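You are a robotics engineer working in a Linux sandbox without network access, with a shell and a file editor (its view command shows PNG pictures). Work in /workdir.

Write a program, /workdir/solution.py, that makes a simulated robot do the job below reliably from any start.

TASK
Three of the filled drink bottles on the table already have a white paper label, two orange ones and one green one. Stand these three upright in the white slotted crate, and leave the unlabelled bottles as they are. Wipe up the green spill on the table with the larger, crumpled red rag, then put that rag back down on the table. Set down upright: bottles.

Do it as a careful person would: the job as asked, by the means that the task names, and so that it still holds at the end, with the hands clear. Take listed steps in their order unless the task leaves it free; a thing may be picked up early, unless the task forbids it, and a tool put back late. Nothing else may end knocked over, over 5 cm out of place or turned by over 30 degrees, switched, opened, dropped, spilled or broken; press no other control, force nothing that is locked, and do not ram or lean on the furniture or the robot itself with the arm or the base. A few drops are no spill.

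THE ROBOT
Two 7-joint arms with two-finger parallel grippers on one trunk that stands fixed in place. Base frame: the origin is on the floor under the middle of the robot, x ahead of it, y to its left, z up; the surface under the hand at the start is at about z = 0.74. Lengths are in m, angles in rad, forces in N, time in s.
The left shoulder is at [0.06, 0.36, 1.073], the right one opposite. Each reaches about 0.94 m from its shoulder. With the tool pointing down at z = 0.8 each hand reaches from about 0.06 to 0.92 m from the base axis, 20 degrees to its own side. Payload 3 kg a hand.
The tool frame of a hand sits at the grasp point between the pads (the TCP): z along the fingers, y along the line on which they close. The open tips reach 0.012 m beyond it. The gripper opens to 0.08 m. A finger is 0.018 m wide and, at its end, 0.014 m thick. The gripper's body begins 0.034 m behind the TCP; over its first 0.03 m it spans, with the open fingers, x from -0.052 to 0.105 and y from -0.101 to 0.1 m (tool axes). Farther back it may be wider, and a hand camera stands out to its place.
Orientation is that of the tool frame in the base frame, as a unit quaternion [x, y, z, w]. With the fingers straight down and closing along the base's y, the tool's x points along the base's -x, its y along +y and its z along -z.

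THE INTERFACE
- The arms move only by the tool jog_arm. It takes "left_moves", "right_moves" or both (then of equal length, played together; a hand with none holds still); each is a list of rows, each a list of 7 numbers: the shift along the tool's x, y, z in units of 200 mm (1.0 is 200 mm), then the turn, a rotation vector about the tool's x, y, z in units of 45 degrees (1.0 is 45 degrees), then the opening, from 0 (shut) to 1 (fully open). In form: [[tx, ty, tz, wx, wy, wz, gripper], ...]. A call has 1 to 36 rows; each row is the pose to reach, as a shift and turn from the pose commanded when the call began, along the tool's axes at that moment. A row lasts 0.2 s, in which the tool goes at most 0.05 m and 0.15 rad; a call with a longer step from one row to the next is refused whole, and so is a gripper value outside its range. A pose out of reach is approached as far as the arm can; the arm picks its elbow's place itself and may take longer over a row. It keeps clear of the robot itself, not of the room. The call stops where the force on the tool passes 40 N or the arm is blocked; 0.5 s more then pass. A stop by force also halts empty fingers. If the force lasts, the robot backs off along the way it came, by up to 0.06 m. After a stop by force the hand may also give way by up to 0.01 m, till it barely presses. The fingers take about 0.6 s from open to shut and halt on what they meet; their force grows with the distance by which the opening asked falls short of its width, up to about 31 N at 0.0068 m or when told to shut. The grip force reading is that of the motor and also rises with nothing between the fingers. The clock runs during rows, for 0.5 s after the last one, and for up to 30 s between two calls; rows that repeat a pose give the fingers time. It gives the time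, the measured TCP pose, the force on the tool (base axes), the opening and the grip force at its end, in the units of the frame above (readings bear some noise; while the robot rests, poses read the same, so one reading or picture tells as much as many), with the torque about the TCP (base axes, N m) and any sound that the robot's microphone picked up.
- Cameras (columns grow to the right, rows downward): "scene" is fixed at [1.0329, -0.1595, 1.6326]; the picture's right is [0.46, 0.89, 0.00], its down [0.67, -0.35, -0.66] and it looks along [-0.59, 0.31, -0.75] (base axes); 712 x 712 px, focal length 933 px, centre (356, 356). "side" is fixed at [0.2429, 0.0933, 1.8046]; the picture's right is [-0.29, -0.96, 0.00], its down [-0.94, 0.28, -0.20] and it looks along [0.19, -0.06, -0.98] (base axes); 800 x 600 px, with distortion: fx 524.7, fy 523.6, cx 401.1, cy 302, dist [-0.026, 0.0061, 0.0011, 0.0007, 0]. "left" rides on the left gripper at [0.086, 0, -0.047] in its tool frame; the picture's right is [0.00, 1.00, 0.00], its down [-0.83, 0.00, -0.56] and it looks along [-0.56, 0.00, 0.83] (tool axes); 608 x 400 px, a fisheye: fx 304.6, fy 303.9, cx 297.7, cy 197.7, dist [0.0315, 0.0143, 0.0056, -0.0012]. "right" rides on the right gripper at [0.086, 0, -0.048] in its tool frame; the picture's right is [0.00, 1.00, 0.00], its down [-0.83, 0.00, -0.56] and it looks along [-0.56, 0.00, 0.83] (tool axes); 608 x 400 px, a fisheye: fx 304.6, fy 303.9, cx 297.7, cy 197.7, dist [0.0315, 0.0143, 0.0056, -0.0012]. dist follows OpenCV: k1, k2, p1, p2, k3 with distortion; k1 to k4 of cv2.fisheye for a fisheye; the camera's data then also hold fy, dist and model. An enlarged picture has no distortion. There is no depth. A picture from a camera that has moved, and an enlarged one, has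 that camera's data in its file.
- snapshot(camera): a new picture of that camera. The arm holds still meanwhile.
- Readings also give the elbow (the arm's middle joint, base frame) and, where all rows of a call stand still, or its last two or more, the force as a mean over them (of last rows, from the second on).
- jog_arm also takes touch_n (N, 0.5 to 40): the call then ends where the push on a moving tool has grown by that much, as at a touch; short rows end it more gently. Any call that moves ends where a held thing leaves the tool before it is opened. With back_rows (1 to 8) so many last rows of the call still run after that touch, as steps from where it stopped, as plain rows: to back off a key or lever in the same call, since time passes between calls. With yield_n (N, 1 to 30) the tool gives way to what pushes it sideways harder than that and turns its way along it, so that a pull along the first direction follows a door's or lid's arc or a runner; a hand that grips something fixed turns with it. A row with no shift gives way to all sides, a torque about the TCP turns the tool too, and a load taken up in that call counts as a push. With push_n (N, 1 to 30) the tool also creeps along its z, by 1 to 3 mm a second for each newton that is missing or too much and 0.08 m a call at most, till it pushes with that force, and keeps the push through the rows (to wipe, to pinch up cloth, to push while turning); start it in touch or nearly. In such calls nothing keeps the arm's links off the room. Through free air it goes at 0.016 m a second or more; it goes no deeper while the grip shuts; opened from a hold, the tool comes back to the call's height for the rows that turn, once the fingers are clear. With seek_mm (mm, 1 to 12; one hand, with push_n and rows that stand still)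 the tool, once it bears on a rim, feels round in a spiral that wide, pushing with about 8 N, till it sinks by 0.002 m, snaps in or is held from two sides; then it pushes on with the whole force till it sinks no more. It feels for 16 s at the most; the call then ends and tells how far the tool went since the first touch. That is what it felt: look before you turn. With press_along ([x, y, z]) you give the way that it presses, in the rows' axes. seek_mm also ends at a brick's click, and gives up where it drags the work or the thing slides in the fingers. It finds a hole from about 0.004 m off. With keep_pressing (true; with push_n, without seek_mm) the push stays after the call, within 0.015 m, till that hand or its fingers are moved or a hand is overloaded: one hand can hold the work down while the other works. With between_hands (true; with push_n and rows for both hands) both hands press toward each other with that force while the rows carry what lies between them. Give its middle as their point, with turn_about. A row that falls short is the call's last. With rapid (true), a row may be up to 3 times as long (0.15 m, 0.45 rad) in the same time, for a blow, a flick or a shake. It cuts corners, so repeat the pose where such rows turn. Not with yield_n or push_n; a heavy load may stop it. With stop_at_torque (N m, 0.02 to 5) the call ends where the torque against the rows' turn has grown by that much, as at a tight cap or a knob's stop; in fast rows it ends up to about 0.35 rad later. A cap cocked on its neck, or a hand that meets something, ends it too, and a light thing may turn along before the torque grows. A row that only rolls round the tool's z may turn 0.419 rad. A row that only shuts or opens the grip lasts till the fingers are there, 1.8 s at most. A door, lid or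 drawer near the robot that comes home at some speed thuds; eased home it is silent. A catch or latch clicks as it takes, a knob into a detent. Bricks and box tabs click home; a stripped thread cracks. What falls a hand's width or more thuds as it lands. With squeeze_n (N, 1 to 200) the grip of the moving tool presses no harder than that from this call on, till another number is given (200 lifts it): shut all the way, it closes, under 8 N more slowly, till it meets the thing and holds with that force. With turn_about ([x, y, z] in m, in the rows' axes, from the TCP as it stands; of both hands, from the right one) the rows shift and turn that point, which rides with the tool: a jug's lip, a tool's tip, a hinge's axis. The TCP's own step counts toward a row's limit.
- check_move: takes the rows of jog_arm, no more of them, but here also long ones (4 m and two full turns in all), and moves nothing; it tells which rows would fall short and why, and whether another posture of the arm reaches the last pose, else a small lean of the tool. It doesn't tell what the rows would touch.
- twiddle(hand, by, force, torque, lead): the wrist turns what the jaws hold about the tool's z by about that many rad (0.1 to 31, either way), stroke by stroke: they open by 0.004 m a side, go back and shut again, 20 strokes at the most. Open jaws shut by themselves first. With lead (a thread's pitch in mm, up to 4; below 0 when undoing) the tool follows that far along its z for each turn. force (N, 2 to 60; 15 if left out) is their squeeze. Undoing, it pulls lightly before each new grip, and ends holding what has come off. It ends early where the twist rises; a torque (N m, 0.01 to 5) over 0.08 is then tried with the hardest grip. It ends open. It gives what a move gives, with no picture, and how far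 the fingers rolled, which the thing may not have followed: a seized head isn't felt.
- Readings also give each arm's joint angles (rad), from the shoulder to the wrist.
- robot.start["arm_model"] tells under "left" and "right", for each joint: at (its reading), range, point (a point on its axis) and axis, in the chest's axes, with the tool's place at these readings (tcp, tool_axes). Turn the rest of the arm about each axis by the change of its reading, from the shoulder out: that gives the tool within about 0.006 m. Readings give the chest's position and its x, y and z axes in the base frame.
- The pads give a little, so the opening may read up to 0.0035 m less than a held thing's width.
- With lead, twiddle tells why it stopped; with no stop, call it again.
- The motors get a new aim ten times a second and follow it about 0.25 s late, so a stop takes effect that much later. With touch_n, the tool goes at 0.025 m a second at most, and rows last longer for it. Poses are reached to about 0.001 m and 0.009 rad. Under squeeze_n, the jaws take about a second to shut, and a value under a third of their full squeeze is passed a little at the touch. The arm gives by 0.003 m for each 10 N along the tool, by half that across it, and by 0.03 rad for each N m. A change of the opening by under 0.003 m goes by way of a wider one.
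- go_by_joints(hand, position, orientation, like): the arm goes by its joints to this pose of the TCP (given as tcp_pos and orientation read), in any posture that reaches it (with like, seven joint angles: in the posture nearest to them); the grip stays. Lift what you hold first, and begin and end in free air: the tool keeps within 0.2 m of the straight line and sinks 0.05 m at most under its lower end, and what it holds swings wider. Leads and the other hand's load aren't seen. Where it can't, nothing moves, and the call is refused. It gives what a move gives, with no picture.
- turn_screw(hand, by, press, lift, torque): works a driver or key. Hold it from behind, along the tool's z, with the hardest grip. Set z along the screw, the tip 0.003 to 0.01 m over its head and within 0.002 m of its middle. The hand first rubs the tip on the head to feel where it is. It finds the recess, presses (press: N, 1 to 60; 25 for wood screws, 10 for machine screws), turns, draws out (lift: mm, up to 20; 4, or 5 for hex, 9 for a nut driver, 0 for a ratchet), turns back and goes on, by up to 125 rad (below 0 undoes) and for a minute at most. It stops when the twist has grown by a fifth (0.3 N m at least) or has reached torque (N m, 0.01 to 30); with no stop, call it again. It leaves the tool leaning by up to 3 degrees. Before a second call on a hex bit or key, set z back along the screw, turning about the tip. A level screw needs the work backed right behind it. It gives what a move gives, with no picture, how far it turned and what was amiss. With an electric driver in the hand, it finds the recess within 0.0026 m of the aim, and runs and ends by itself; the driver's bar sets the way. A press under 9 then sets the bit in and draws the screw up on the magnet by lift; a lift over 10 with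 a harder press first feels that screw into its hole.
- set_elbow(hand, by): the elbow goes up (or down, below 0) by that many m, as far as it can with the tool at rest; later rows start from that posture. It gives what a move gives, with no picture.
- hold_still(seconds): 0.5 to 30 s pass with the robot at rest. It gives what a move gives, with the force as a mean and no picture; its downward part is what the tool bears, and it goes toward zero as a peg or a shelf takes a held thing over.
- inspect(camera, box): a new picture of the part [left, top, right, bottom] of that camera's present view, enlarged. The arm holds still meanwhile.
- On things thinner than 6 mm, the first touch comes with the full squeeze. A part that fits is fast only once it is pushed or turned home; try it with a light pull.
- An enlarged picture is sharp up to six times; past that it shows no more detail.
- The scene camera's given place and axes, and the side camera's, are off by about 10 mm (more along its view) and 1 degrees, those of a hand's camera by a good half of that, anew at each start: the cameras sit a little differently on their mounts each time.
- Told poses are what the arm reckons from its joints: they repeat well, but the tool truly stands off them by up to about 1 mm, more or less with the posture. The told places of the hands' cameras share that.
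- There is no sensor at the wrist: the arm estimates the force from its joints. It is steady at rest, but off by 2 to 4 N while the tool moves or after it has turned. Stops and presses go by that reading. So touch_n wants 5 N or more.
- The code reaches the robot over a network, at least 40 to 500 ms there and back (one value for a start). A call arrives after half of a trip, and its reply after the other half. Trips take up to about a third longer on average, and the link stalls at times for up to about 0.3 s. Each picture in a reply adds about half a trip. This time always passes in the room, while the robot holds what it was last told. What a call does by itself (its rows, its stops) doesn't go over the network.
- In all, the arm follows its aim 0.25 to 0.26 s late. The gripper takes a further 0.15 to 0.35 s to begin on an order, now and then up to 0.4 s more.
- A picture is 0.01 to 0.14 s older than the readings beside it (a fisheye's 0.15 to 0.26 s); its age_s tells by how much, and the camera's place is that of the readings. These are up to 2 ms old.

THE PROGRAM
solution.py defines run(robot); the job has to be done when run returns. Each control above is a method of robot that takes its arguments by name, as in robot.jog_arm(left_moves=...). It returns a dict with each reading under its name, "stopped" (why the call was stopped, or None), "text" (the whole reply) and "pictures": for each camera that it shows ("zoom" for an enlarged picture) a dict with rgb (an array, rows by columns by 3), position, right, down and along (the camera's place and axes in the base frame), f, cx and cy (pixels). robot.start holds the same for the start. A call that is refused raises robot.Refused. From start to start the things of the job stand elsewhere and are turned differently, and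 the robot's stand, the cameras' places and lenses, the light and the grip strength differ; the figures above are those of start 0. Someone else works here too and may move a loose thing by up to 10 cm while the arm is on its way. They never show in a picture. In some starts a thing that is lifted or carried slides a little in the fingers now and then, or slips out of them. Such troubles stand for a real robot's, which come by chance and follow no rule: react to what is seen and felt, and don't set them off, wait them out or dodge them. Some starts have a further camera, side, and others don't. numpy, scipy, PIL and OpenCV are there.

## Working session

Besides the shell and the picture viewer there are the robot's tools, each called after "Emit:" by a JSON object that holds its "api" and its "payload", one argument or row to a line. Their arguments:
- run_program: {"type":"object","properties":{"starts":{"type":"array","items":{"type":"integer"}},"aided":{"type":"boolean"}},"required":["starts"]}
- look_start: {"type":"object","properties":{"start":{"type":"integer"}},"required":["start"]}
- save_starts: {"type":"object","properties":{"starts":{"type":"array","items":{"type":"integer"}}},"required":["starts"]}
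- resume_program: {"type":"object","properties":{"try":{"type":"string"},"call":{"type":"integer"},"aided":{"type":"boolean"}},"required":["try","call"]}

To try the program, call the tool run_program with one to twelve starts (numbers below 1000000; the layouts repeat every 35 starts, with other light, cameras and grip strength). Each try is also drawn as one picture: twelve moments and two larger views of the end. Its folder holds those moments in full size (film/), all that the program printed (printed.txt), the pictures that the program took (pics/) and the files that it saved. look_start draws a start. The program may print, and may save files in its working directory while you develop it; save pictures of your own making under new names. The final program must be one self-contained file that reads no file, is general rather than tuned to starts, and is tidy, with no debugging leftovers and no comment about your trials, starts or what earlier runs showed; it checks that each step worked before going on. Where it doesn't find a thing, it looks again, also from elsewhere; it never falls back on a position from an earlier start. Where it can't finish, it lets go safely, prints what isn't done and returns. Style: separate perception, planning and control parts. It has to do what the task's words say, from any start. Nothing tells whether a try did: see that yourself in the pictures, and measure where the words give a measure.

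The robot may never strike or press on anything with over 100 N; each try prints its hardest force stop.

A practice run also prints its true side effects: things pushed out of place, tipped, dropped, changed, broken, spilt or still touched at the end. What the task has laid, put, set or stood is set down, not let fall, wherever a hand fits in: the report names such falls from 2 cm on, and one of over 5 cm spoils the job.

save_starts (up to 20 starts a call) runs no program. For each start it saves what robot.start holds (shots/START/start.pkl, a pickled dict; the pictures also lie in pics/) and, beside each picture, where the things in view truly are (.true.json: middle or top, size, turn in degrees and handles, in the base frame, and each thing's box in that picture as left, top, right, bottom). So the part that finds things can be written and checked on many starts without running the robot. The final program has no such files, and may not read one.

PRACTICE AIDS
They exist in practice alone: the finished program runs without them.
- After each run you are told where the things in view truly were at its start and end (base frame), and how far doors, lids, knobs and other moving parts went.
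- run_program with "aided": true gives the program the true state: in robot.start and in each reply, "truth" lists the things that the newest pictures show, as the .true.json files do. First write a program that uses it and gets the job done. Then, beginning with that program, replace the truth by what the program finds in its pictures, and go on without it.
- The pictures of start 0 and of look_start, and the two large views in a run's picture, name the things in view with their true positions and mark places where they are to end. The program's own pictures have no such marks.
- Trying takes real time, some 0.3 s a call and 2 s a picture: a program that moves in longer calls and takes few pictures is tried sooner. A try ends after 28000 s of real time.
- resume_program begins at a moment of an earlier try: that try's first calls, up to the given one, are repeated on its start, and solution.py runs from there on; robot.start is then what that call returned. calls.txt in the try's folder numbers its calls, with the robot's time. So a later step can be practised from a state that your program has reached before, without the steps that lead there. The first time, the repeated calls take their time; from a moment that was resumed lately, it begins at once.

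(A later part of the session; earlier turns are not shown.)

```bash
cd /workdir; ls; ls dev; wc -l parts/*.py dev/sol.py solution.py; cat dev/build.sh; cat dev/tail.py
```

```text
dev
out
parts
parts_v1
parts_v3
pics
runs
shots
solution.py
start0
aided1.py
build.sh
cam0.py
data.py
ed.py
f.sh
lib0.py
mont.py
overview.py
sh.py
slips.py
sol.py
sol_v2_good.py
sol_v3_good.py
sol_v4_pre_tidy.py
sp.py
sp2.py
sum.sh
t_cal.py
t_cr.py
t_diff.py
t_fall.py
t_lab.py
t_map.py
t_more.py
t_ortho.py
t_plan.py
t_st.py
t_unwrap.py
tail.py
ud.py
x_troubleA.py
x_troubleB.py
x_troubleC.py
x_wipe.py
    83 parts/a_head.py
   229 parts/b_view.py
   194 parts/c_things.py
   276 parts/d_more.py
   314 parts/f_plan.py
   445 parts/g_control.py
  1541 dev/sol.py
  1582 solution.py
  4664 total
cd /workdir; cat parts/*.py > dev/sol.py; cat dev/sol.py dev/tail.py $1 > solution.py


# ---------------- dev logging
import pickle as _pk, time as _tm
_SHOTS=[]; _run=run
class _Spy:
    def __init__(s,r): s._r=r; s.start=r.start; s.Refused=r.Refused; s.st=dict(r.start); s.n=0
    def __getattr__(s,name):
        f=getattr(s._r,name)
        def call(**kw):
            s.n+=1
            try: r=f(**kw)
            except s.Refused as e: print('#',s.n,name,'REFUSED',e); raise
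            if name=='snapshot':
                import sys
                fr=sys._getframe(1); names=[]
                while fr: names.append(fr.f_code.co_name); fr=fr.f_back
                tag=[n for n in names if n not in('shoot','look','<listcomp>')][0]
                _SHOTS.append((tag,kw['camera'],r['pictures'][kw['camera']],{k:v for k,v in s.st.items() if k not in('pictures','truth','arm_model')},r.get('truth')))
                print('#',s.n,'snap',len(_SHOTS)-1,tag,kw['camera'])
            elif name=='check_move': print('#',s.n,'check',r['text'][:150])
            else:
                s.st.update(r)
                for h in HANDS:
                    if h+'_moves' in kw:
                        A=Rotation.from_quat(r[h+'_orientation']).as_matrix()
                        print('#',s.n,'t',r['time'],h,len(kw[h+'_moves']),{k:v for k,v in kw.items() if 'moves' not in k} or '',r[h+'_tcp_pos'],'y%.0f p%.0f'%(np.degrees(np.arctan2(-A[0,1],A[1,1])),np.degrees(np.arctan2(A[2,0],-A[2,2]))),'F',r[h+'_ft_force'],'op',r[h+'_opening'],r[h+'_gripper_force'],(r['stopped'] or '')[:110],[(k,v) for k,v in r.items() if 'sound' in k or 'hear' in k or 'micro' in k] or '')
            return r
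        return call
_upd=Scene.update
def _u(self,views):
    _upd(self,views); print('# scene',self.crate,len(self.bottles),[(b.xy.round(3).tolist(),b.colour,int(b.paper),round(float(self.gap(b)),3)) for b in self.bottles if b.paper or self.gap(b)>0.015])
Scene.update=_u
_ex=Job.examine
def _e(self,b):
    print('# examine',b.xy.round(3),b.colour,b.paper); r=_ex(self,b); print('# examined',b.paper,b.room_for_label().sum()); return r
Job.examine=_e
def run(robot):
    try: _run(_Spy(robot))
    finally:
        _pk.dump(_SHOTS,open('shots.pkl','wb')); print(' '*3000)
```

```bash
cd /workdir; cat parts/a_head.py parts/b_view.py parts/c_things.py
```

```text
"""Stand the labelled bottles in the crate, wipe up the spill with the large rag, put the rag back.

The file has three parts. PERCEPTION turns pictures of the two hand cameras into places,
PLANNING turns places into tool poses, and CONTROL moves the arms and checks every step.

A tool pose is (x, y, z, yaw, pitch). The fingers always close along a level line. At yaw 0 and
pitch 0 they point straight down with the camera on the robot's side; a positive pitch raises
the camera's side. Yaw is not wrapped, so it also says which way round the wrist turns.
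"""
import itertools
from dataclasses import dataclass, field

import cv2
import numpy as np
from scipy import ndimage
from scipy.optimize import least_squares
from scipy.spatial.distance import cdist
from scipy.spatial.transform import Rotation

deg = np.radians

# Sizes of the things of the job (m); the crate's rim and floor as half lengths and widths.
TABLE_Z = 0.74
BOTTLE_HEIGHT, BOTTLE_RADIUS, SHOULDER_HEIGHT = 0.157, 0.0245, 0.125
CAP_HEIGHT, CAP_RADIUS = 0.018, 0.0165
GRIP_HEIGHT = BOTTLE_HEIGHT - 0.014
LABEL_BAND, DRINK_BAND = (0.046, 0.066), (0.084, 0.100)
LABELLED = {"orange": 2, "green": 1}
CRATE_RIM = np.array([0.2305, 0.1615])
CRATE_FLOOR = np.array([0.201, 0.132])
CRATE_HEIGHT, RIM_WIDTH, RIM_CORNER = 0.145, 0.013, 0.035
CRATE_FLOOR_Z = TABLE_Z + 0.005

# The part of the room that is searched: least and most x, least and most y (m).
WORK_AREA = (0.12, 1.20, -0.70, 0.62)

# The robot (m); the camera and the pads in the tool frame.
HANDS = ("left", "right")
SIDE = {"left": 1.0, "right": -1.0}
FULL_OPENING, TIP_LENGTH = 0.08, 0.012
SHOULDER = {hand: np.array([0.06, 0.36 * SIDE[hand], 1.073]) for hand in HANDS}
WRIST_BEHIND_TCP, WRIST_OFFSET = 0.207, 0.088
CAMERA_PLACE = np.array([0.086, 0.0, -0.0475])
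CAMERA_AXES = np.array([[0.0, 1.0, 0.0], [-0.827, 0.0, -0.562], [-0.562, 0.0, 0.827]])
OPEN_PADS = np.array([[0.0007, -0.0452, 0.0026], [0.0007, 0.0452, 0.0026]])


def pose(xy, z, yaw=0.0, pitch=0.0):
    return np.array([xy[0], xy[1], z, yaw, pitch], float)


def at_height(tool, z):
    return pose(tool, z, tool[3], tool[4])


def tool_axes(tool):
    """The tool's x, y and z axes as the columns of a matrix."""
    cy, sy, cp, sp = np.cos(tool[3]), np.sin(tool[3]), np.cos(tool[4]), np.sin(tool[4])
    return np.array([[-cy * cp, -sy, -cy * sp], [-sy * cp, cy, -sy * sp], [sp, 0.0, -cp]])


def heading(angle):
    return np.stack([np.cos(angle), np.sin(angle)], -1)


def bearing(vector):
    return np.arctan2(vector[1], vector[0])


def wrap(angle):
    return (angle + np.pi) % (2 * np.pi) - np.pi


def length(vectors):
    return np.linalg.norm(vectors, axis=-1)


def lifted(xy, z):
    """Points of the plane, given their heights."""
    xy = np.asarray(xy, float)
    return np.stack(np.broadcast_arrays(xy[..., 0], xy[..., 1], z), -1)


# ======================================================================================
# PERCEPTION
# ======================================================================================

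class Grid:
    """Square cells over a level rectangle; rows run along x, columns along y."""

    def __init__(self, area, cell):
        self.cell = cell
        self.origin = np.array([area[0], area[2]])
        self.xy = np.stack(np.meshgrid(np.arange(area[0], area[1], cell),
                                       np.arange(area[2], area[3], cell), indexing="ij"), -1)

    @classmethod
    def around(cls, xy, half, cell):
        return cls((xy[0] - half, xy[0] + half, xy[1] - half, xy[1] + half), cell)

    def disc(self, radius):
        steps = np.arange(-int(radius / self.cell), int(radius / self.cell) + 1) * self.cell
        return (np.hypot(steps[:, None], steps) <= radius).astype(np.uint8)

    def read(self, values, xy):
        """The values at these places; zero outside the grid."""
        index = np.moveaxis((np.atleast_2d(xy) - self.origin) / self.cell, -1, 0)
        return ndimage.map_coordinates(values, index, order=1, output=np.float32)

    def closed(self, mask, radius):
        """The mask with its gaps up to this radius filled."""
        return cv2.morphologyEx(mask.astype(np.uint8), cv2.MORPH_CLOSE, self.disc(radius))

    def opened(self, mask, radius):
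        """The mask without its specks up to this radius."""
        return cv2.morphologyEx(mask.astype(np.uint8), cv2.MORPH_OPEN, self.disc(radius))

    def blobs(self, mask, least_area):
        """The connected parts of a mask, largest first."""
        count, names, stats, _ = cv2.connectedComponentsWithStats(mask.astype(np.uint8))
        areas = stats[:, cv2.CC_STAT_AREA] * self.cell ** 2
        return [names == i for i in sorted(range(1, count), key=lambda i: -areas[i])
                if areas[i] >= least_area]


def to_pixels(picture, points):
    """Pixels of points that are given in the camera's own axes."""
    x, y, z = np.moveaxis(points, -1, 0)
    radius = np.hypot(x, y) + 1e-9
    angle = np.minimum(np.arctan2(radius, z), 1.5)
    k = picture.get("dist")
    if picture.get("model") == "fisheye":
        a2 = angle * angle
        spread = angle * (1 + a2 * (k[0] + a2 * (k[1] + a2 * (k[2] + a2 * k[3]))))
    else:
        spread = np.tan(angle)
        if k is not None:
            s2 = np.minimum(spread * spread, 4.0)
            spread = spread * (1 + s2 * (k[0] + s2 * k[1]))
    column = picture["cx"] + picture["f"] * x * spread / radius
    row = picture["cy"] + picture.get("fy", picture["f"]) * y * spread / radius
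    return np.stack([column, row], -1) - 0.5


def fits_cap(opening):
    """Whether shut fingers that stand this far apart have a cap between them."""
    return abs(opening - 2 * CAP_RADIUS) < 0.005


@dataclass
class Shot:
    """A hand camera's picture with the hand's readings at that moment."""
    picture: dict
    tcp: np.ndarray
    tool_axes: np.ndarray
    opening: float

    @property
    def camera_axes(self):
        return np.array([self.picture[name] for name in ("right", "down", "along")], float)


def calibrate_mount(shots):
    """How a camera truly sits on its hand (turn, place of the TCP), from where it sees the pads.

    The open pads are the only thing that stays dark in every picture.
    """
    shot = shots[0]
    told_tcp = shot.camera_axes @ (shot.tcp - shot.picture["position"])
    pads = OPEN_PADS @ (shot.camera_axes @ shot.tool_axes).T
    light = cv2.blur(np.max([s.picture["rgb"] for s in shots], 0).max(-1), (3, 3))
    dark = cv2.morphologyEx((light < 0.6 * np.median(light)).astype(np.uint8),
                            cv2.MORPH_OPEN, np.ones((7, 7), np.uint8))
    _, _, stats, middles = cv2.connectedComponentsWithStats(dark)
    middles = middles[1:][stats[1:, cv2.CC_STAT_AREA] > (0.12 * shot.picture["f"]) ** 2]
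    expected = to_pixels(shot.picture, pads + told_tcp)
    misses = length(middles[None] - expected[:, None])
    if len(middles) < 2 or misses.min(1).max() > 0.25 * shot.picture["f"]:
        return np.eye(3), told_tcp
    seen = middles[misses.argmin(1)]

    def mount(change):
        return Rotation.from_rotvec(change[:3] * 0.006).as_matrix(), told_tcp + change[3:] * 0.004

    def residuals(change):
        turn, tcp = mount(change)
        miss = to_pixels(shot.picture, (pads + tcp) @ turn.T) - seen
        return np.concatenate([miss.ravel() / 0.5, change])

    return mount(least_squares(residuals, np.zeros(6)).x)


class View:
    """A calibrated picture; its colours are scaled so that the tablecloth is (1, 1, 1)."""

    def __init__(self, shot, mount):
        turn, tcp = mount
        self.picture = shot.picture
        self.position = shot.tcp - tcp @ shot.camera_axes
        self.axes = turn @ shot.camera_axes
        self.clear = self._unhidden(shot)
        self.colour = self._balanced(cv2.GaussianBlur(shot.picture["rgb"].astype(np.float32),
                                                      (0, 0), 0.6))

    def _unhidden(self, shot):
        """1 where the picture shows the room; 0 on the hand, a bottle in it and the border."""
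        mask = np.zeros(shot.picture["rgb"].shape[:2], np.float32)
        mask[2:-2, 2:-2] = 1.0
        inner = shot.opening / 2 - 0.002
        parts = [((-0.03, 0.02), (y, y + 0.02), (-0.045, -0.034))
                 for y in np.arange(-0.11, 0.1, 0.02)]
        for sign in (-1, 1):
            parts.append(((-0.011, 0.011), (sign * inner, sign * (inner + 0.019)), (-0.012, 0.014)))
            parts.append(((-0.012, 0.012), (sign * inner, sign * (inner + 0.031)), (-0.04, -0.008)))
        solids = [np.array(list(itertools.product(*part))) @ shot.tool_axes.T for part in parts]
        if fits_cap(shot.opening):
            ring = 1.2 * BOTTLE_RADIUS * heading(deg(np.arange(0, 360, 30)))
            solids.append(np.concatenate([lifted(ring, z) for z in (CAP_HEIGHT, -BOTTLE_HEIGHT)]))
        for solid in solids:
            corners = solid + shot.tcp
            cv2.fillConvexPoly(mask, cv2.convexHull(self.project(corners).astype(np.int32)), 0.0)
        return mask

    def _balanced(self, rgb):
        cloth, seen = self.sample(lifted(Grid((0.3, 1.0, -0.5, 0.4), 0.008).xy, TABLE_Z), rgb)
        cloth = cloth[seen] if seen.sum() > 200 else rgb[::8, ::8].reshape(-1, 3)
        pale = cloth[(cloth.min(1) > 0.68 * cloth.max(1)) & (cloth.min(1) > 50)]
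        return rgb / np.maximum(np.median(pale if len(pale) > 50 else cloth, 0), 1.0)

    def project(self, points):
        return to_pixels(self.picture, (points - self.position) @ self.axes.T)

    def read(self, pixels, image=None):
        """The colours at a two-dimensional array of pixels, and which of them show the room."""
        pixels = pixels.astype(np.float32)
        values = cv2.remap(self.colour if image is None else image, pixels, None, cv2.INTER_LINEAR)
        return values, cv2.remap(self.clear, pixels, None, cv2.INTER_LINEAR) > 0.99

    def sample(self, points, image=None):
        return self.read(self.project(points), image)


def ramp(value, low, high):
    return np.clip((value - low) / (high - low), 0.0, 1.0)


def channels(colour):
    """Red, green, blue, the largest of them and the smallest."""
    red, green, blue = np.moveaxis(colour, -1, 0)
    return (red, green, blue, np.maximum(np.maximum(red, green), blue),
            np.minimum(np.minimum(red, green), blue))


def blackness(colour):
    *_, most, least = channels(colour)
    return ramp(most + 1.5 * (most - least), 0.75, 0.45)


def is_orange(colour):
    red, green, blue, _, _ = channels(colour)
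    return (red > 0.35) & (blue < 0.68 * red) & (green > 0.33 * red) & (green < 0.86 * red)


def is_green(colour):
    red, green, blue, _, _ = channels(colour)
    return (green > 0.15) & (red < 0.8 * green) & (blue < 0.72 * green)


def is_red(colour):
    red, green, blue, _, _ = channels(colour)
    return (red > 0.1) & (green < 0.3 * red + 0.03) & (blue < 0.38 * red + 0.03)


def is_pale(colour):
    *_, most, least = channels(colour)
    return (least > 0.4) & (least > 0.76 * most)


def fit_cap(view, xy, floor=TABLE_Z):
    """The place of a standing bottle near xy, from its cap's outline; None if none fits."""
    rings = np.concatenate([lifted(CAP_RADIUS * heading(deg(np.arange(0, 360, 6))), z)
                            for z in floor + BOTTLE_HEIGHT - np.array([0.001, CAP_HEIGHT])])
    normals = heading(deg(np.arange(0, 360, 9)))

    def outline(place):
        pixels = view.project(rings + lifted(place, 0.0))
        return pixels[(pixels @ normals.T).argmax(0)]

    xy = np.array(xy, float)
    for search in (0.6, 0.35, 0.25):
        points = outline(xy)
        radius = length(points - points.mean(0)).min()
        steps = np.linspace(-1, 1, 41) * max(search * radius, 4.0)
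        colours, seen = view.read(points[:, None] + steps[:, None] * normals[:, None])
        black = blackness(colours)
        fall = -ndimage.gaussian_filter1d(black, 2.0, axis=1, order=1, mode="nearest")
        usable = seen.all(1) & (black[:, :8].mean(1) > 0.5) & (black.min(1) < 0.4)
        if usable.sum() < 12:
            return None
        edges = points + steps[fall.argmax(1), None] * normals

        def residuals(guess):
            return (((edges - outline(guess[:2] / 1000)) * normals).sum(1) - guess[2])[usable]

        fit = least_squares(lambda guess: np.append(residuals(guess), guess[2]),
                            [*(1000 * xy), 0.0], loss="soft_l1", f_scale=0.7, max_nfev=15)
        xy = fit.x[:2] / 1000
    on_outline = np.abs(residuals(fit.x)) < max(1.2, 0.06 * radius)
    right_size = abs(fit.x[2]) < 1.5 + 0.08 * radius
    return xy if on_outline.sum() >= 18 and right_size else None


# A bottle's wall is judged in sectors: a label spans LABEL_SECTORS, and a few in a row prove it.
SECTORS = deg(np.arange(0, 360, 5))
LABEL_SECTORS, SECTORS_TO_TELL = 17, 4


@dataclass(eq=False)
class Bottle:
    """A standing bottle, the most sectors of paper seen on it and the sectors seen bare."""
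    xy: np.ndarray
    colour: str
    floor: float = TABLE_Z
    paper: int = 0
    bare: np.ndarray = field(default_factory=lambda: np.zeros(len(SECTORS), bool))

    @property
    def labelled(self):
        return self.paper >= SECTORS_TO_TELL

    @property
    def in_crate(self):
        return self.floor > TABLE_Z

    def room_for_label(self):
        """The sectors on which a label could be centred without having been seen."""
        return ~ndimage.maximum_filter1d(self.bare, LABEL_SECTORS - 2, mode="wrap")


@dataclass
class Crate:
    xy: np.ndarray
    yaw: float

    @property
    def axes(self):
        return heading(self.yaw + deg([0, 90]))

    def moved_from(self, other):
        return length(self.xy - other.xy) + CRATE_RIM[0] * abs(self.yaw - other.yaw) > 0.025

    def outside(self, xy, height=CRATE_HEIGHT):
        """How far places lie outside the sloping wall at this height; below zero inside."""
        shrink = (CRATE_RIM - CRATE_FLOOR)[0] * 0.5 * (1 - np.clip(height / CRATE_HEIGHT, 0, 1))
        over = np.abs((xy - self.xy) @ self.axes.T) - CRATE_RIM + RIM_CORNER
        return length(np.maximum(over, 0)) + np.minimum(over.max(-1), 0) - RIM_CORNER + shrink

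    def floor_at(self, xy):
        """The height on which a thing stands at this place."""
        return CRATE_FLOOR_Z if self.outside(xy) < 0 else TABLE_Z

    def sides(self, half_size):
        """Points along the straight sides of a rectangle round the middle, and their normals."""
        points, normals = [], []
        for axis, sign in itertools.product((0, 1), (-1, 1)):
            along = np.linspace(-1, 1, 50)[:, None] * (half_size[1 - axis] - RIM_CORNER)
            points.append(sign * half_size[axis] * self.axes[axis] + along * self.axes[1 - axis])
            normals.append(np.full(50, self.yaw + axis * np.pi / 2))
        return self.xy + np.concatenate(points), np.concatenate(normals)


def fuse(views, grid, z, feature):
    """The mean of a feature over the views that see each cell, and how many do."""
    total, count = 0.0, 0.0
    for view in views:
        colour, seen = view.sample(lifted(grid.xy, z))
        seen = cv2.erode(seen.astype(np.float32), np.ones((5, 5), np.uint8))
        total, count = total + feature(colour) * seen, count + seen
    return (total / np.maximum(count, 1.0)).astype(np.float32), count


def crate_features(colour):
    """Edge direction (two maps, by the doubled angle), edge strength and paleness."""
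    light = np.log(colour.mean(-1) + 0.1)
    slope = cv2.Scharr(light, -1, 0, 1) / 32 + 1j * cv2.Scharr(light, -1, 1, 0) / 32
    strength = np.abs(slope) / (np.abs(slope) + 0.015)
    direction = strength * np.exp(2j * np.angle(slope))
    return np.array([direction.real, direction.imag, strength, is_pale(colour)])


def find_crate(views, near=None):
    """The crate, by its rim: a smooth pale band between two edges, with slots just inside.

    Given where it last stood, that place is kept unless another fits clearly better.
    """
    grid = Grid(WORK_AREA, 0.003) if near is None else Grid.around(near.xy, 0.42, 0.003)
    maps, count = fuse(views, grid, TABLE_Z + CRATE_HEIGHT - 0.004, crate_features)
    cosine, sine, strength, pale = maps
    known = (count > 0).astype(np.float32)
    maps = [cv2.GaussianBlur(m, (0, 0), 0.7)
            for m in (cosine, sine, known * (pale - 0.6 - strength), known * (strength - 0.3))]

    def template(crate):
        """For each map, the points that count and their weights."""
        outer, normals = crate.sides(CRATE_RIM)
        edges = np.concatenate([outer, crate.sides(CRATE_RIM - RIM_WIDTH)[0]])
        doubled, share = np.tile(2 * normals, 2), 1.0 / len(outer)
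        return [(edges, share * np.cos(doubled)), (edges, share * np.sin(doubled)),
                (crate.sides(CRATE_RIM - RIM_WIDTH / 2)[0], share),
                (crate.sides(CRATE_RIM - 2 * RIM_WIDTH)[0], share)]

    def score(crate):
        return sum((grid.read(m, points) * weights).sum()
                   for m, (points, weights) in zip(maps, template(crate)))

    def best_at(yaw):
        half, scores = int(length(CRATE_RIM) / grid.cell), 0.0
        for m, (points, weights) in zip(maps, template(Crate(np.zeros(2), yaw))):
            kernel = np.zeros((2 * half + 1, 2 * half + 1), np.float32)
            np.add.at(kernel, tuple(np.rint(points / grid.cell).astype(int).T + half), weights)
            scores = scores + cv2.filter2D(m, -1, kernel, borderType=cv2.BORDER_CONSTANT)
        return Crate(grid.xy.reshape(-1, 2)[scores.argmax()], yaw)

    yaws = deg(np.arange(-90, 90, 2)) if near is None else near.yaw + deg(np.arange(-20, 21, 2))
    crate = max(map(best_at, yaws), key=score)
    for step in (1.0, 1.0, 0.5, 0.5, 0.25):
        crate = max((Crate(crate.xy + 0.002 * step * np.array([dx, dy]),
                           crate.yaw + deg(0.6) * step * turn)
                     for dx, dy, turn in itertools.product((0, -1, 1), repeat=3)), key=score)
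    if near is None:
        return crate if score(crate) > 0.7 else None
    lead = 0.25 if crate.moved_from(near) else 0.04
    return crate if score(crate) > score(near) + lead else near


def hidden(camera, points, bottles, crate):
    """Which of the points (n by 3) have a bottle or the crate's wall before them."""
    rise = camera[2] - points[:, 2]
    slant = (camera[:2] - points[:, :2]) / rise[:, None]
    blocked = np.zeros(len(points), bool)
    if bottles:
        apart = np.array([b.xy for b in bottles])[:, None] - points[:, :2]
        closest = (apart * slant).sum(-1) / ((slant * slant).sum(-1) + 1e-9)
        for top, radius in ((SHOULDER_HEIGHT, BOTTLE_RADIUS), (BOTTLE_HEIGHT, CAP_RADIUS)):
            climb = np.clip(closest, 0.0, TABLE_Z + top + 0.005 - points[:, 2])
            blocked |= (length(apart - climb[..., None] * slant) < radius + 0.003).any(0)
    if crate is not None:
        at_rim = points[:, :2] + (TABLE_Z + CRATE_HEIGHT - points[:, 2:]) * slant
        inside = crate.outside(points[:, :2]) < 0
        nearest = np.min([crate.outside(points[:, :2] + share * (at_rim - points[:, :2]))
                          for share in (0.5, 0.75, 1.0)], 0)
        blocked |= np.where(inside, crate.outside(at_rim) > -RIM_WIDTH - 0.008, nearest < 0.01)
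    return blocked


def drink_colour(views, xy, others, crate):
    """The colour of the drink under a cap, or None where there is none."""
    body = lifted(xy, TABLE_Z + np.linspace(0.05, 0.12, 8))
    body = np.concatenate([body + lifted(0.02 * heading(a), 0.0) for a in deg([0, 90, 180, 270])])
    orange = green = total = 0.0
    for view in views:
        colour, seen = view.sample(body[None])
        weight = seen * np.where(hidden(view.position, body, others, crate), 0.1, 1.0)
        weight = weight * (1 - 0.8 * blackness(colour))
        orange += (weight * is_orange(colour)).sum()
        green += (weight * is_green(colour)).sum()
        total += weight.sum()
    if orange + green <= 0.3 * total:
        return None
    return "orange" if orange > green else "green"


def confirm(views, bottle, bottles):
    """Whether a bottle is real: it stands in a crowd, or two views agree on its cap's outline."""
    if sum(length(b.xy - bottle.xy) < 0.07 for b in bottles) > 2:
        return True
    fits = []
    for view in sorted(views, key=lambda view: length(view.position[:2] - bottle.xy)):
        xy = fit_cap(view, bottle.xy, bottle.floor)
        if xy is not None and length(xy - bottle.xy) < 0.015:
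            fits.append(xy)
        if len(fits) == 2:
            bottle.xy = np.mean(fits, 0)
            return True
    return False


def find_bottles(views, crate):
    """Standing bottles: black discs at the caps' height in all views, with a drink below."""
    grid = Grid(WORK_AREA, 0.003)
    black, _ = fuse(views, grid, TABLE_Z + BOTTLE_HEIGHT - CAP_HEIGHT / 3, blackness)
    inner, outer = (cv2.filter2D(black, -1, disc / disc.sum())
                    for disc in (grid.disc(0.8 * CAP_RADIUS), grid.disc(1.7 * CAP_RADIUS)))
    score = np.where(inner > 0.7, inner - outer, 0.0)
    places = []
    while score.max() > 0.2:
        xy = grid.xy.reshape(-1, 2)[score.argmax()]
        score[length(grid.xy - xy) < 1.6 * BOTTLE_RADIUS] = 0.0
        places.append(Bottle(xy, None, crate.floor_at(xy) if crate else TABLE_Z))
    for bottle in places:
        others = [b for b in places if b is not bottle]
        bottle.colour = drink_colour(views, bottle.xy, others, crate)
    bottles = [bottle for bottle in places if bottle.colour]
    return [bottle for bottle in bottles if confirm(views, bottle, bottles)]
```

```bash
cd /workdir; cat parts/d_more.py
```

```text
def sector_points(xy, heights):
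    """Points on a bottle's wall: a row for each height, a column for each sector."""
    return lifted(xy + BOTTLE_RADIUS * heading(SECTORS), TABLE_Z + np.array(heights)[:, None])


def sectors_in_sight(camera, xy, others, crate):
    """The sectors of a bottle in which a camera at this place could tell paper from drink."""
    points = sector_points(xy, [LABEL_BAND[0] - 0.004])[0]
    rays = camera - points
    facing = (rays[:, :2] * heading(SECTORS)).sum(1) > 0.22 * length(rays)
    near = [b for b in others if length(b.xy - xy) < 0.25]
    return facing & (length(rays) < 0.72) & ~hidden(camera, points, near, crate)


def read_label(view, bottle, others, crate):
    """How many sectors in a row show white paper below drink, and which sectors are bare."""
    nothing = 0, np.zeros(len(SECTORS), bool)
    in_sight = sectors_in_sight(view.position, bottle.xy, others, crate)
    in_sight &= view.sample(sector_points(bottle.xy, LABEL_BAND + DRINK_BAND))[1].all(0)
    if in_sight.sum() < SECTORS_TO_TELL:
        return nothing
    xy = fit_cap(view, bottle.xy, bottle.floor)
    if xy is None or length(xy - bottle.xy) > 0.018:
        return nothing

    def saturation_and_light(band):
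        *_, most, least = channels(view.sample(sector_points(xy, np.linspace(*band, 9)))[0].mean(0))
        return 1 - least / np.maximum(most, 1e-3), most

    (band, light), (drink, _) = saturation_and_light(LABEL_BAND), saturation_and_light(DRINK_BAND)
    paper = in_sight & (band < 0.2) & (band < 0.42 * drink) & (drink > 0.22) & (light > 0.45)
    runs, _ = ndimage.label(np.tile(paper, 2))
    return np.bincount(runs)[1:].max(initial=0), in_sight & (band > 0.25) & (band > 0.6 * drink)


def table_colours(views, grid, z, bottles, crate):
    """For each view, its colours on a level near the table and where nothing hides that level."""
    coarse = lifted(grid.xy[::4, ::4], z)
    for view in views:
        colour, seen = view.sample(lifted(grid.xy, z))
        blocked = hidden(view.position, coarse.reshape(-1, 3), bottles, crate)
        blocked = cv2.resize(blocked.reshape(coarse.shape[:2]).astype(np.float32), seen.shape[::-1])
        yield colour, seen & (blocked < 0.3)


def table_map(views, grid, z, bottles, crate, feature):
    """The mean of a feature over the views with a free sight of each cell, and how many have."""
    total, count = 0.0, 0
    for colour, seen in table_colours(views, grid, z, bottles, crate):
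        total, count = total + feature(colour) * seen, count + seen.astype(int)
    return total / np.maximum(count, 1), count


@dataclass
class FallenBottle:
    """A bottle on its side: where its cap lies, and the way from its foot to the cap."""
    xy: np.ndarray
    yaw: float
    floor: float


def bottle_features(colour):
    """How black each place is, and whether it has the tint of a drink."""
    _, _, blue, most, _ = channels(colour)
    return np.array([blackness(colour), (blue < 0.7 * most) & ~is_red(colour)])


def find_fallen_bottle(views, bottles, crate, near):
    """A black cap just above the table with a strip of drink behind it; None if there is none."""
    grid = Grid.around(near, 0.38, 0.002)
    (black, drink), count = table_map(views, grid, TABLE_Z + BOTTLE_RADIUS, bottles, crate,
                                      bottle_features)
    mask = grid.opened((black > 0.6) & (count > 1), 0.005)
    caps = [grid.xy[blob].mean(0) for blob in grid.blobs(mask, CAP_RADIUS * CAP_HEIGHT)
            if np.ptp(grid.xy[blob], axis=0).max() < 3.5 * CAP_RADIUS]

    def drink_along(bottle, offsets):
        strip = itertools.product(np.linspace(-0.03, -GRIP_HEIGHT, 20), offsets * BOTTLE_RADIUS)
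        return grid.read(drink, bottle.xy + list(strip) @ heading(bottle.yaw + deg([0, 90]))).mean()

    def score(bottle):
        return (drink_along(bottle, np.linspace(-0.9, 0.9, 7))
                - drink_along(bottle, np.array([-1.4, -1.1, 1.1, 1.4])))

    guesses = [FallenBottle(xy, yaw, crate.floor_at(xy))
               for xy in caps for yaw in deg(np.arange(0, 360, 2))]
    return max((guess for guess in guesses if score(guess) > 0.35), key=score, default=None)


@dataclass
class Patch:
    """Something flat on the table, as the cells that it covers."""
    cells: np.ndarray
    area: float
    folds: float = 0.0

    @property
    def xy(self):
        return self.cells.mean(0)

    @property
    def yaw(self):
        return bearing(np.linalg.eigh(np.cov(self.cells.T))[1][:, 1])


def rag_features(colour):
    """Where the cloth is red, and how deep the shadows of its folds are."""
    red = is_red(colour)
    light = np.log(cv2.GaussianBlur(colour[..., 0], (0, 0), 0.8) + 0.05)
    shadow = cv2.morphologyEx(light, cv2.MORPH_BLACKHAT, np.ones((7, 7), np.uint8))
    inner = cv2.erode(red.astype(np.uint8), np.ones((7, 7), np.uint8))
    return np.array([red, shadow * inner])


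def find_large_rag(views, bottles, crate):
    """The largest of the red rags that lie in folds; None if there is none."""
    grid = Grid(WORK_AREA, 0.003)
    (red, shadow), _ = table_map(views, grid, TABLE_Z + 0.01, bottles, crate, rag_features)
    mask = grid.opened(grid.closed(red >= 0.5, 0.007), 0.007)
    rags = [Patch(grid.xy[blob], blob.sum() * grid.cell ** 2, shadow[blob].mean())
            for blob in grid.blobs(mask, 0.003)]
    return max((rag for rag in rags if rag.folds > 0.02),
               key=lambda rag: rag.area * (0.1 + rag.folds), default=None)


def shows_rag(view, rag):
    """Whether the rag still lies where it was found."""
    colour, seen = view.sample(lifted(rag.cells[None], TABLE_Z + 0.01))
    return seen.any() and is_red(colour)[seen].mean() > 0.75


def holds_rag(view, tool):
    """Whether red cloth hangs from the fingertips of a lifted hand."""
    below = np.array([[(0.012, y, z) for y in np.linspace(-0.008, 0.008, 7)]
                      for z in np.linspace(0.0, 0.03, 10)])
    return is_red(view.sample(below @ tool_axes(tool).T + tool[:3])[0]).mean() > 0.3


def stain_features(colour):
    """How green each place is, whether it is the deep green of a thing, and whether plain cloth."""
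    red, green, blue, most, least = channels(cv2.GaussianBlur(colour, (0, 0), 1.0))
    greenness = (green - np.maximum(red, blue)) / np.maximum(green, 0.3)
    return np.array([np.clip(greenness, 0.0, 0.2), (greenness > 0.1) & (blue < 0.55 * green),
                     (least > 0.55) & (least > 0.9 * most)])


def green_stains(views, bottles, crate, grid, least_area, least_green):
    """Pale green patches with plain tablecloth round them, the largest first."""
    (green, deep, cloth), count = table_map(views, grid, TABLE_Z, bottles, crate, stain_features)
    for bottle in bottles:
        green[length(grid.xy - bottle.xy) < 1.5 * BOTTLE_RADIUS] = 0.0
    mask = grid.closed(green > least_green, 0.006)
    stains = []
    for blob in grid.blobs(mask, least_area):
        distance = cv2.distanceTransform((~blob).astype(np.uint8), cv2.DIST_L2, 3) * grid.cell
        around = (distance > 0.008) & (distance < 0.025) & (count > 0)
        if around.any() and deep[blob].mean() < 0.15 and cloth[around].mean() > 0.6:
            stains.append(Patch(grid.xy[blob], blob.sum() * grid.cell ** 2))
    return stains


def find_spill(views, bottles, crate):
    """The largest green stain on the table; None if there is none."""
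    grid = Grid(WORK_AREA, 0.002)
    stains = green_stains(views, bottles, crate, grid, least_area=1.5e-4, least_green=0.065)
    return stains[0] if stains else None


def find_remains(views, bottles, crate, spill):
    """All that is left in and around a spill, down to faint specks; None if it is clean."""
    grid = Grid.around(spill.xy, np.sqrt(spill.area) + 0.07, 0.002)
    stains = green_stains(views, bottles, crate, grid, least_area=0.15e-4, least_green=0.024)
    if not stains:
        return None
    return Patch(np.concatenate([s.cells for s in stains]), sum(s.area for s in stains))


class FreeTable:
    """How far each place is from everything but bare tablecloth and the given patches."""

    def __init__(self, views, bottles, crate, patches):
        self.grid = grid = Grid(WORK_AREA, 0.004)
        (*_, cloth), _ = table_map(views, grid, TABLE_Z, bottles, crate, stain_features)
        ignored = np.zeros(cloth.shape, np.uint8)
        for patch in patches:
            ignored[tuple(((patch.cells - grid.origin) / grid.cell).astype(int).T)] = 1
        bare = grid.closed((cloth >= 0.5) | (cv2.dilate(ignored, grid.disc(0.018)) > 0), 0.009)
        bare[crate.outside(grid.xy) < 0] = 0
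        for bottle in bottles:
            bare[length(grid.xy - bottle.xy) < 1.5 * BOTTLE_RADIUS] = 0
        self.distance = cv2.distanceTransform(bare, cv2.DIST_L2, 5) * grid.cell

    def room(self, xy):
        return self.grid.read(self.distance, xy)


class Scene:
    """What is known about the things on the table."""

    def __init__(self):
        self.views, self.bottles = [], []
        self.crate = self.crate_was_empty = None

    def update(self, views):
        """Find the crate and the bottles anew; a bottle that has not moved keeps its record.

        What stands in a crate that was empty at first has been put there for its label.
        """
        self.views = []
        self.crate = find_crate(views, self.crate)
        known, self.bottles = self.bottles, find_bottles(views, self.crate)
        if self.crate_was_empty is None and self.crate is not None:
            self.crate_was_empty = not any(b.in_crate for b in self.bottles)
        for bottle in self.bottles:
            for old in known:
                if old.colour == bottle.colour and length(old.xy - bottle.xy) < 0.02:
                    bottle.paper, bottle.bare = old.paper, old.bare
            if bottle.in_crate and self.crate_was_empty:
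                bottle.paper = LABEL_SECTORS
        for view in views:
            self.add_view(view)

    def add_view(self, view):
        """Note what a further view shows of the labels."""
        self.views.append(view)
        for bottle in self.bottles:
            if not bottle.labelled:
                paper, bare = read_label(view, bottle, self.others(bottle), self.crate)
                bottle.paper, bottle.bare = max(bottle.paper, paper), bottle.bare | bare

    def crate_seems_moved(self, view):
        return find_crate([view], self.crate).moved_from(self.crate)

    def lies_on_table(self, rag):
        return (self.crate.outside(rag.cells, 0.0) > 0).mean() > 0.9

    def others(self, bottle):
        return [b for b in self.bottles if b is not bottle]

    def labelled(self):
        """The bottles with a label, no more of a colour than the task names."""
        found = sorted((b for b in self.bottles if b.labelled),
                       key=lambda b: (not b.in_crate, -b.paper))
        return [b for colour, count in LABELLED.items()
                for b in [b for b in found if b.colour == colour][:count]]

    def all_in_crate(self):
        return sum(b.in_crate for b in self.labelled()) == sum(LABELLED.values())

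    def waiting(self):
        """The labelled bottles that are not yet in the crate, the farthest first."""
        return sorted((b for b in self.labelled() if not b.in_crate), key=lambda b: -b.xy[0])

    def missing_colours(self):
        found = [b.colour for b in self.labelled()]
        return [colour for colour, count in LABELLED.items() if found.count(colour) < count]

    def gap(self, bottle):
        """The free space between a bottle and the nearest one without a label."""
        return min((length(b.xy - bottle.xy) for b in self.others(bottle) if not b.labelled),
                   default=1.0) - 2 * BOTTLE_RADIUS

    def suspects(self):
        """Bottles that may yet show a label; first those apart or with a glimpse of paper."""
        colours = self.missing_colours()
        bottles = [b for b in self.bottles if b.colour in colours and not b.labelled
                   and (b.paper or b.room_for_label().any())]
        return sorted(bottles, key=lambda b: -min(self.gap(b), 0.05) - 0.005 * b.paper)

    def infer_hidden_label(self):
        """If only one free-standing bottle has room for a missing label, it must bear it."""
        bottles = [b for b in self.suspects() if self.gap(b) > 0.02 and b.bare.mean() > 0.4]
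        if len(bottles) == 1:
            bottles[0].paper = SECTORS_TO_TELL
```

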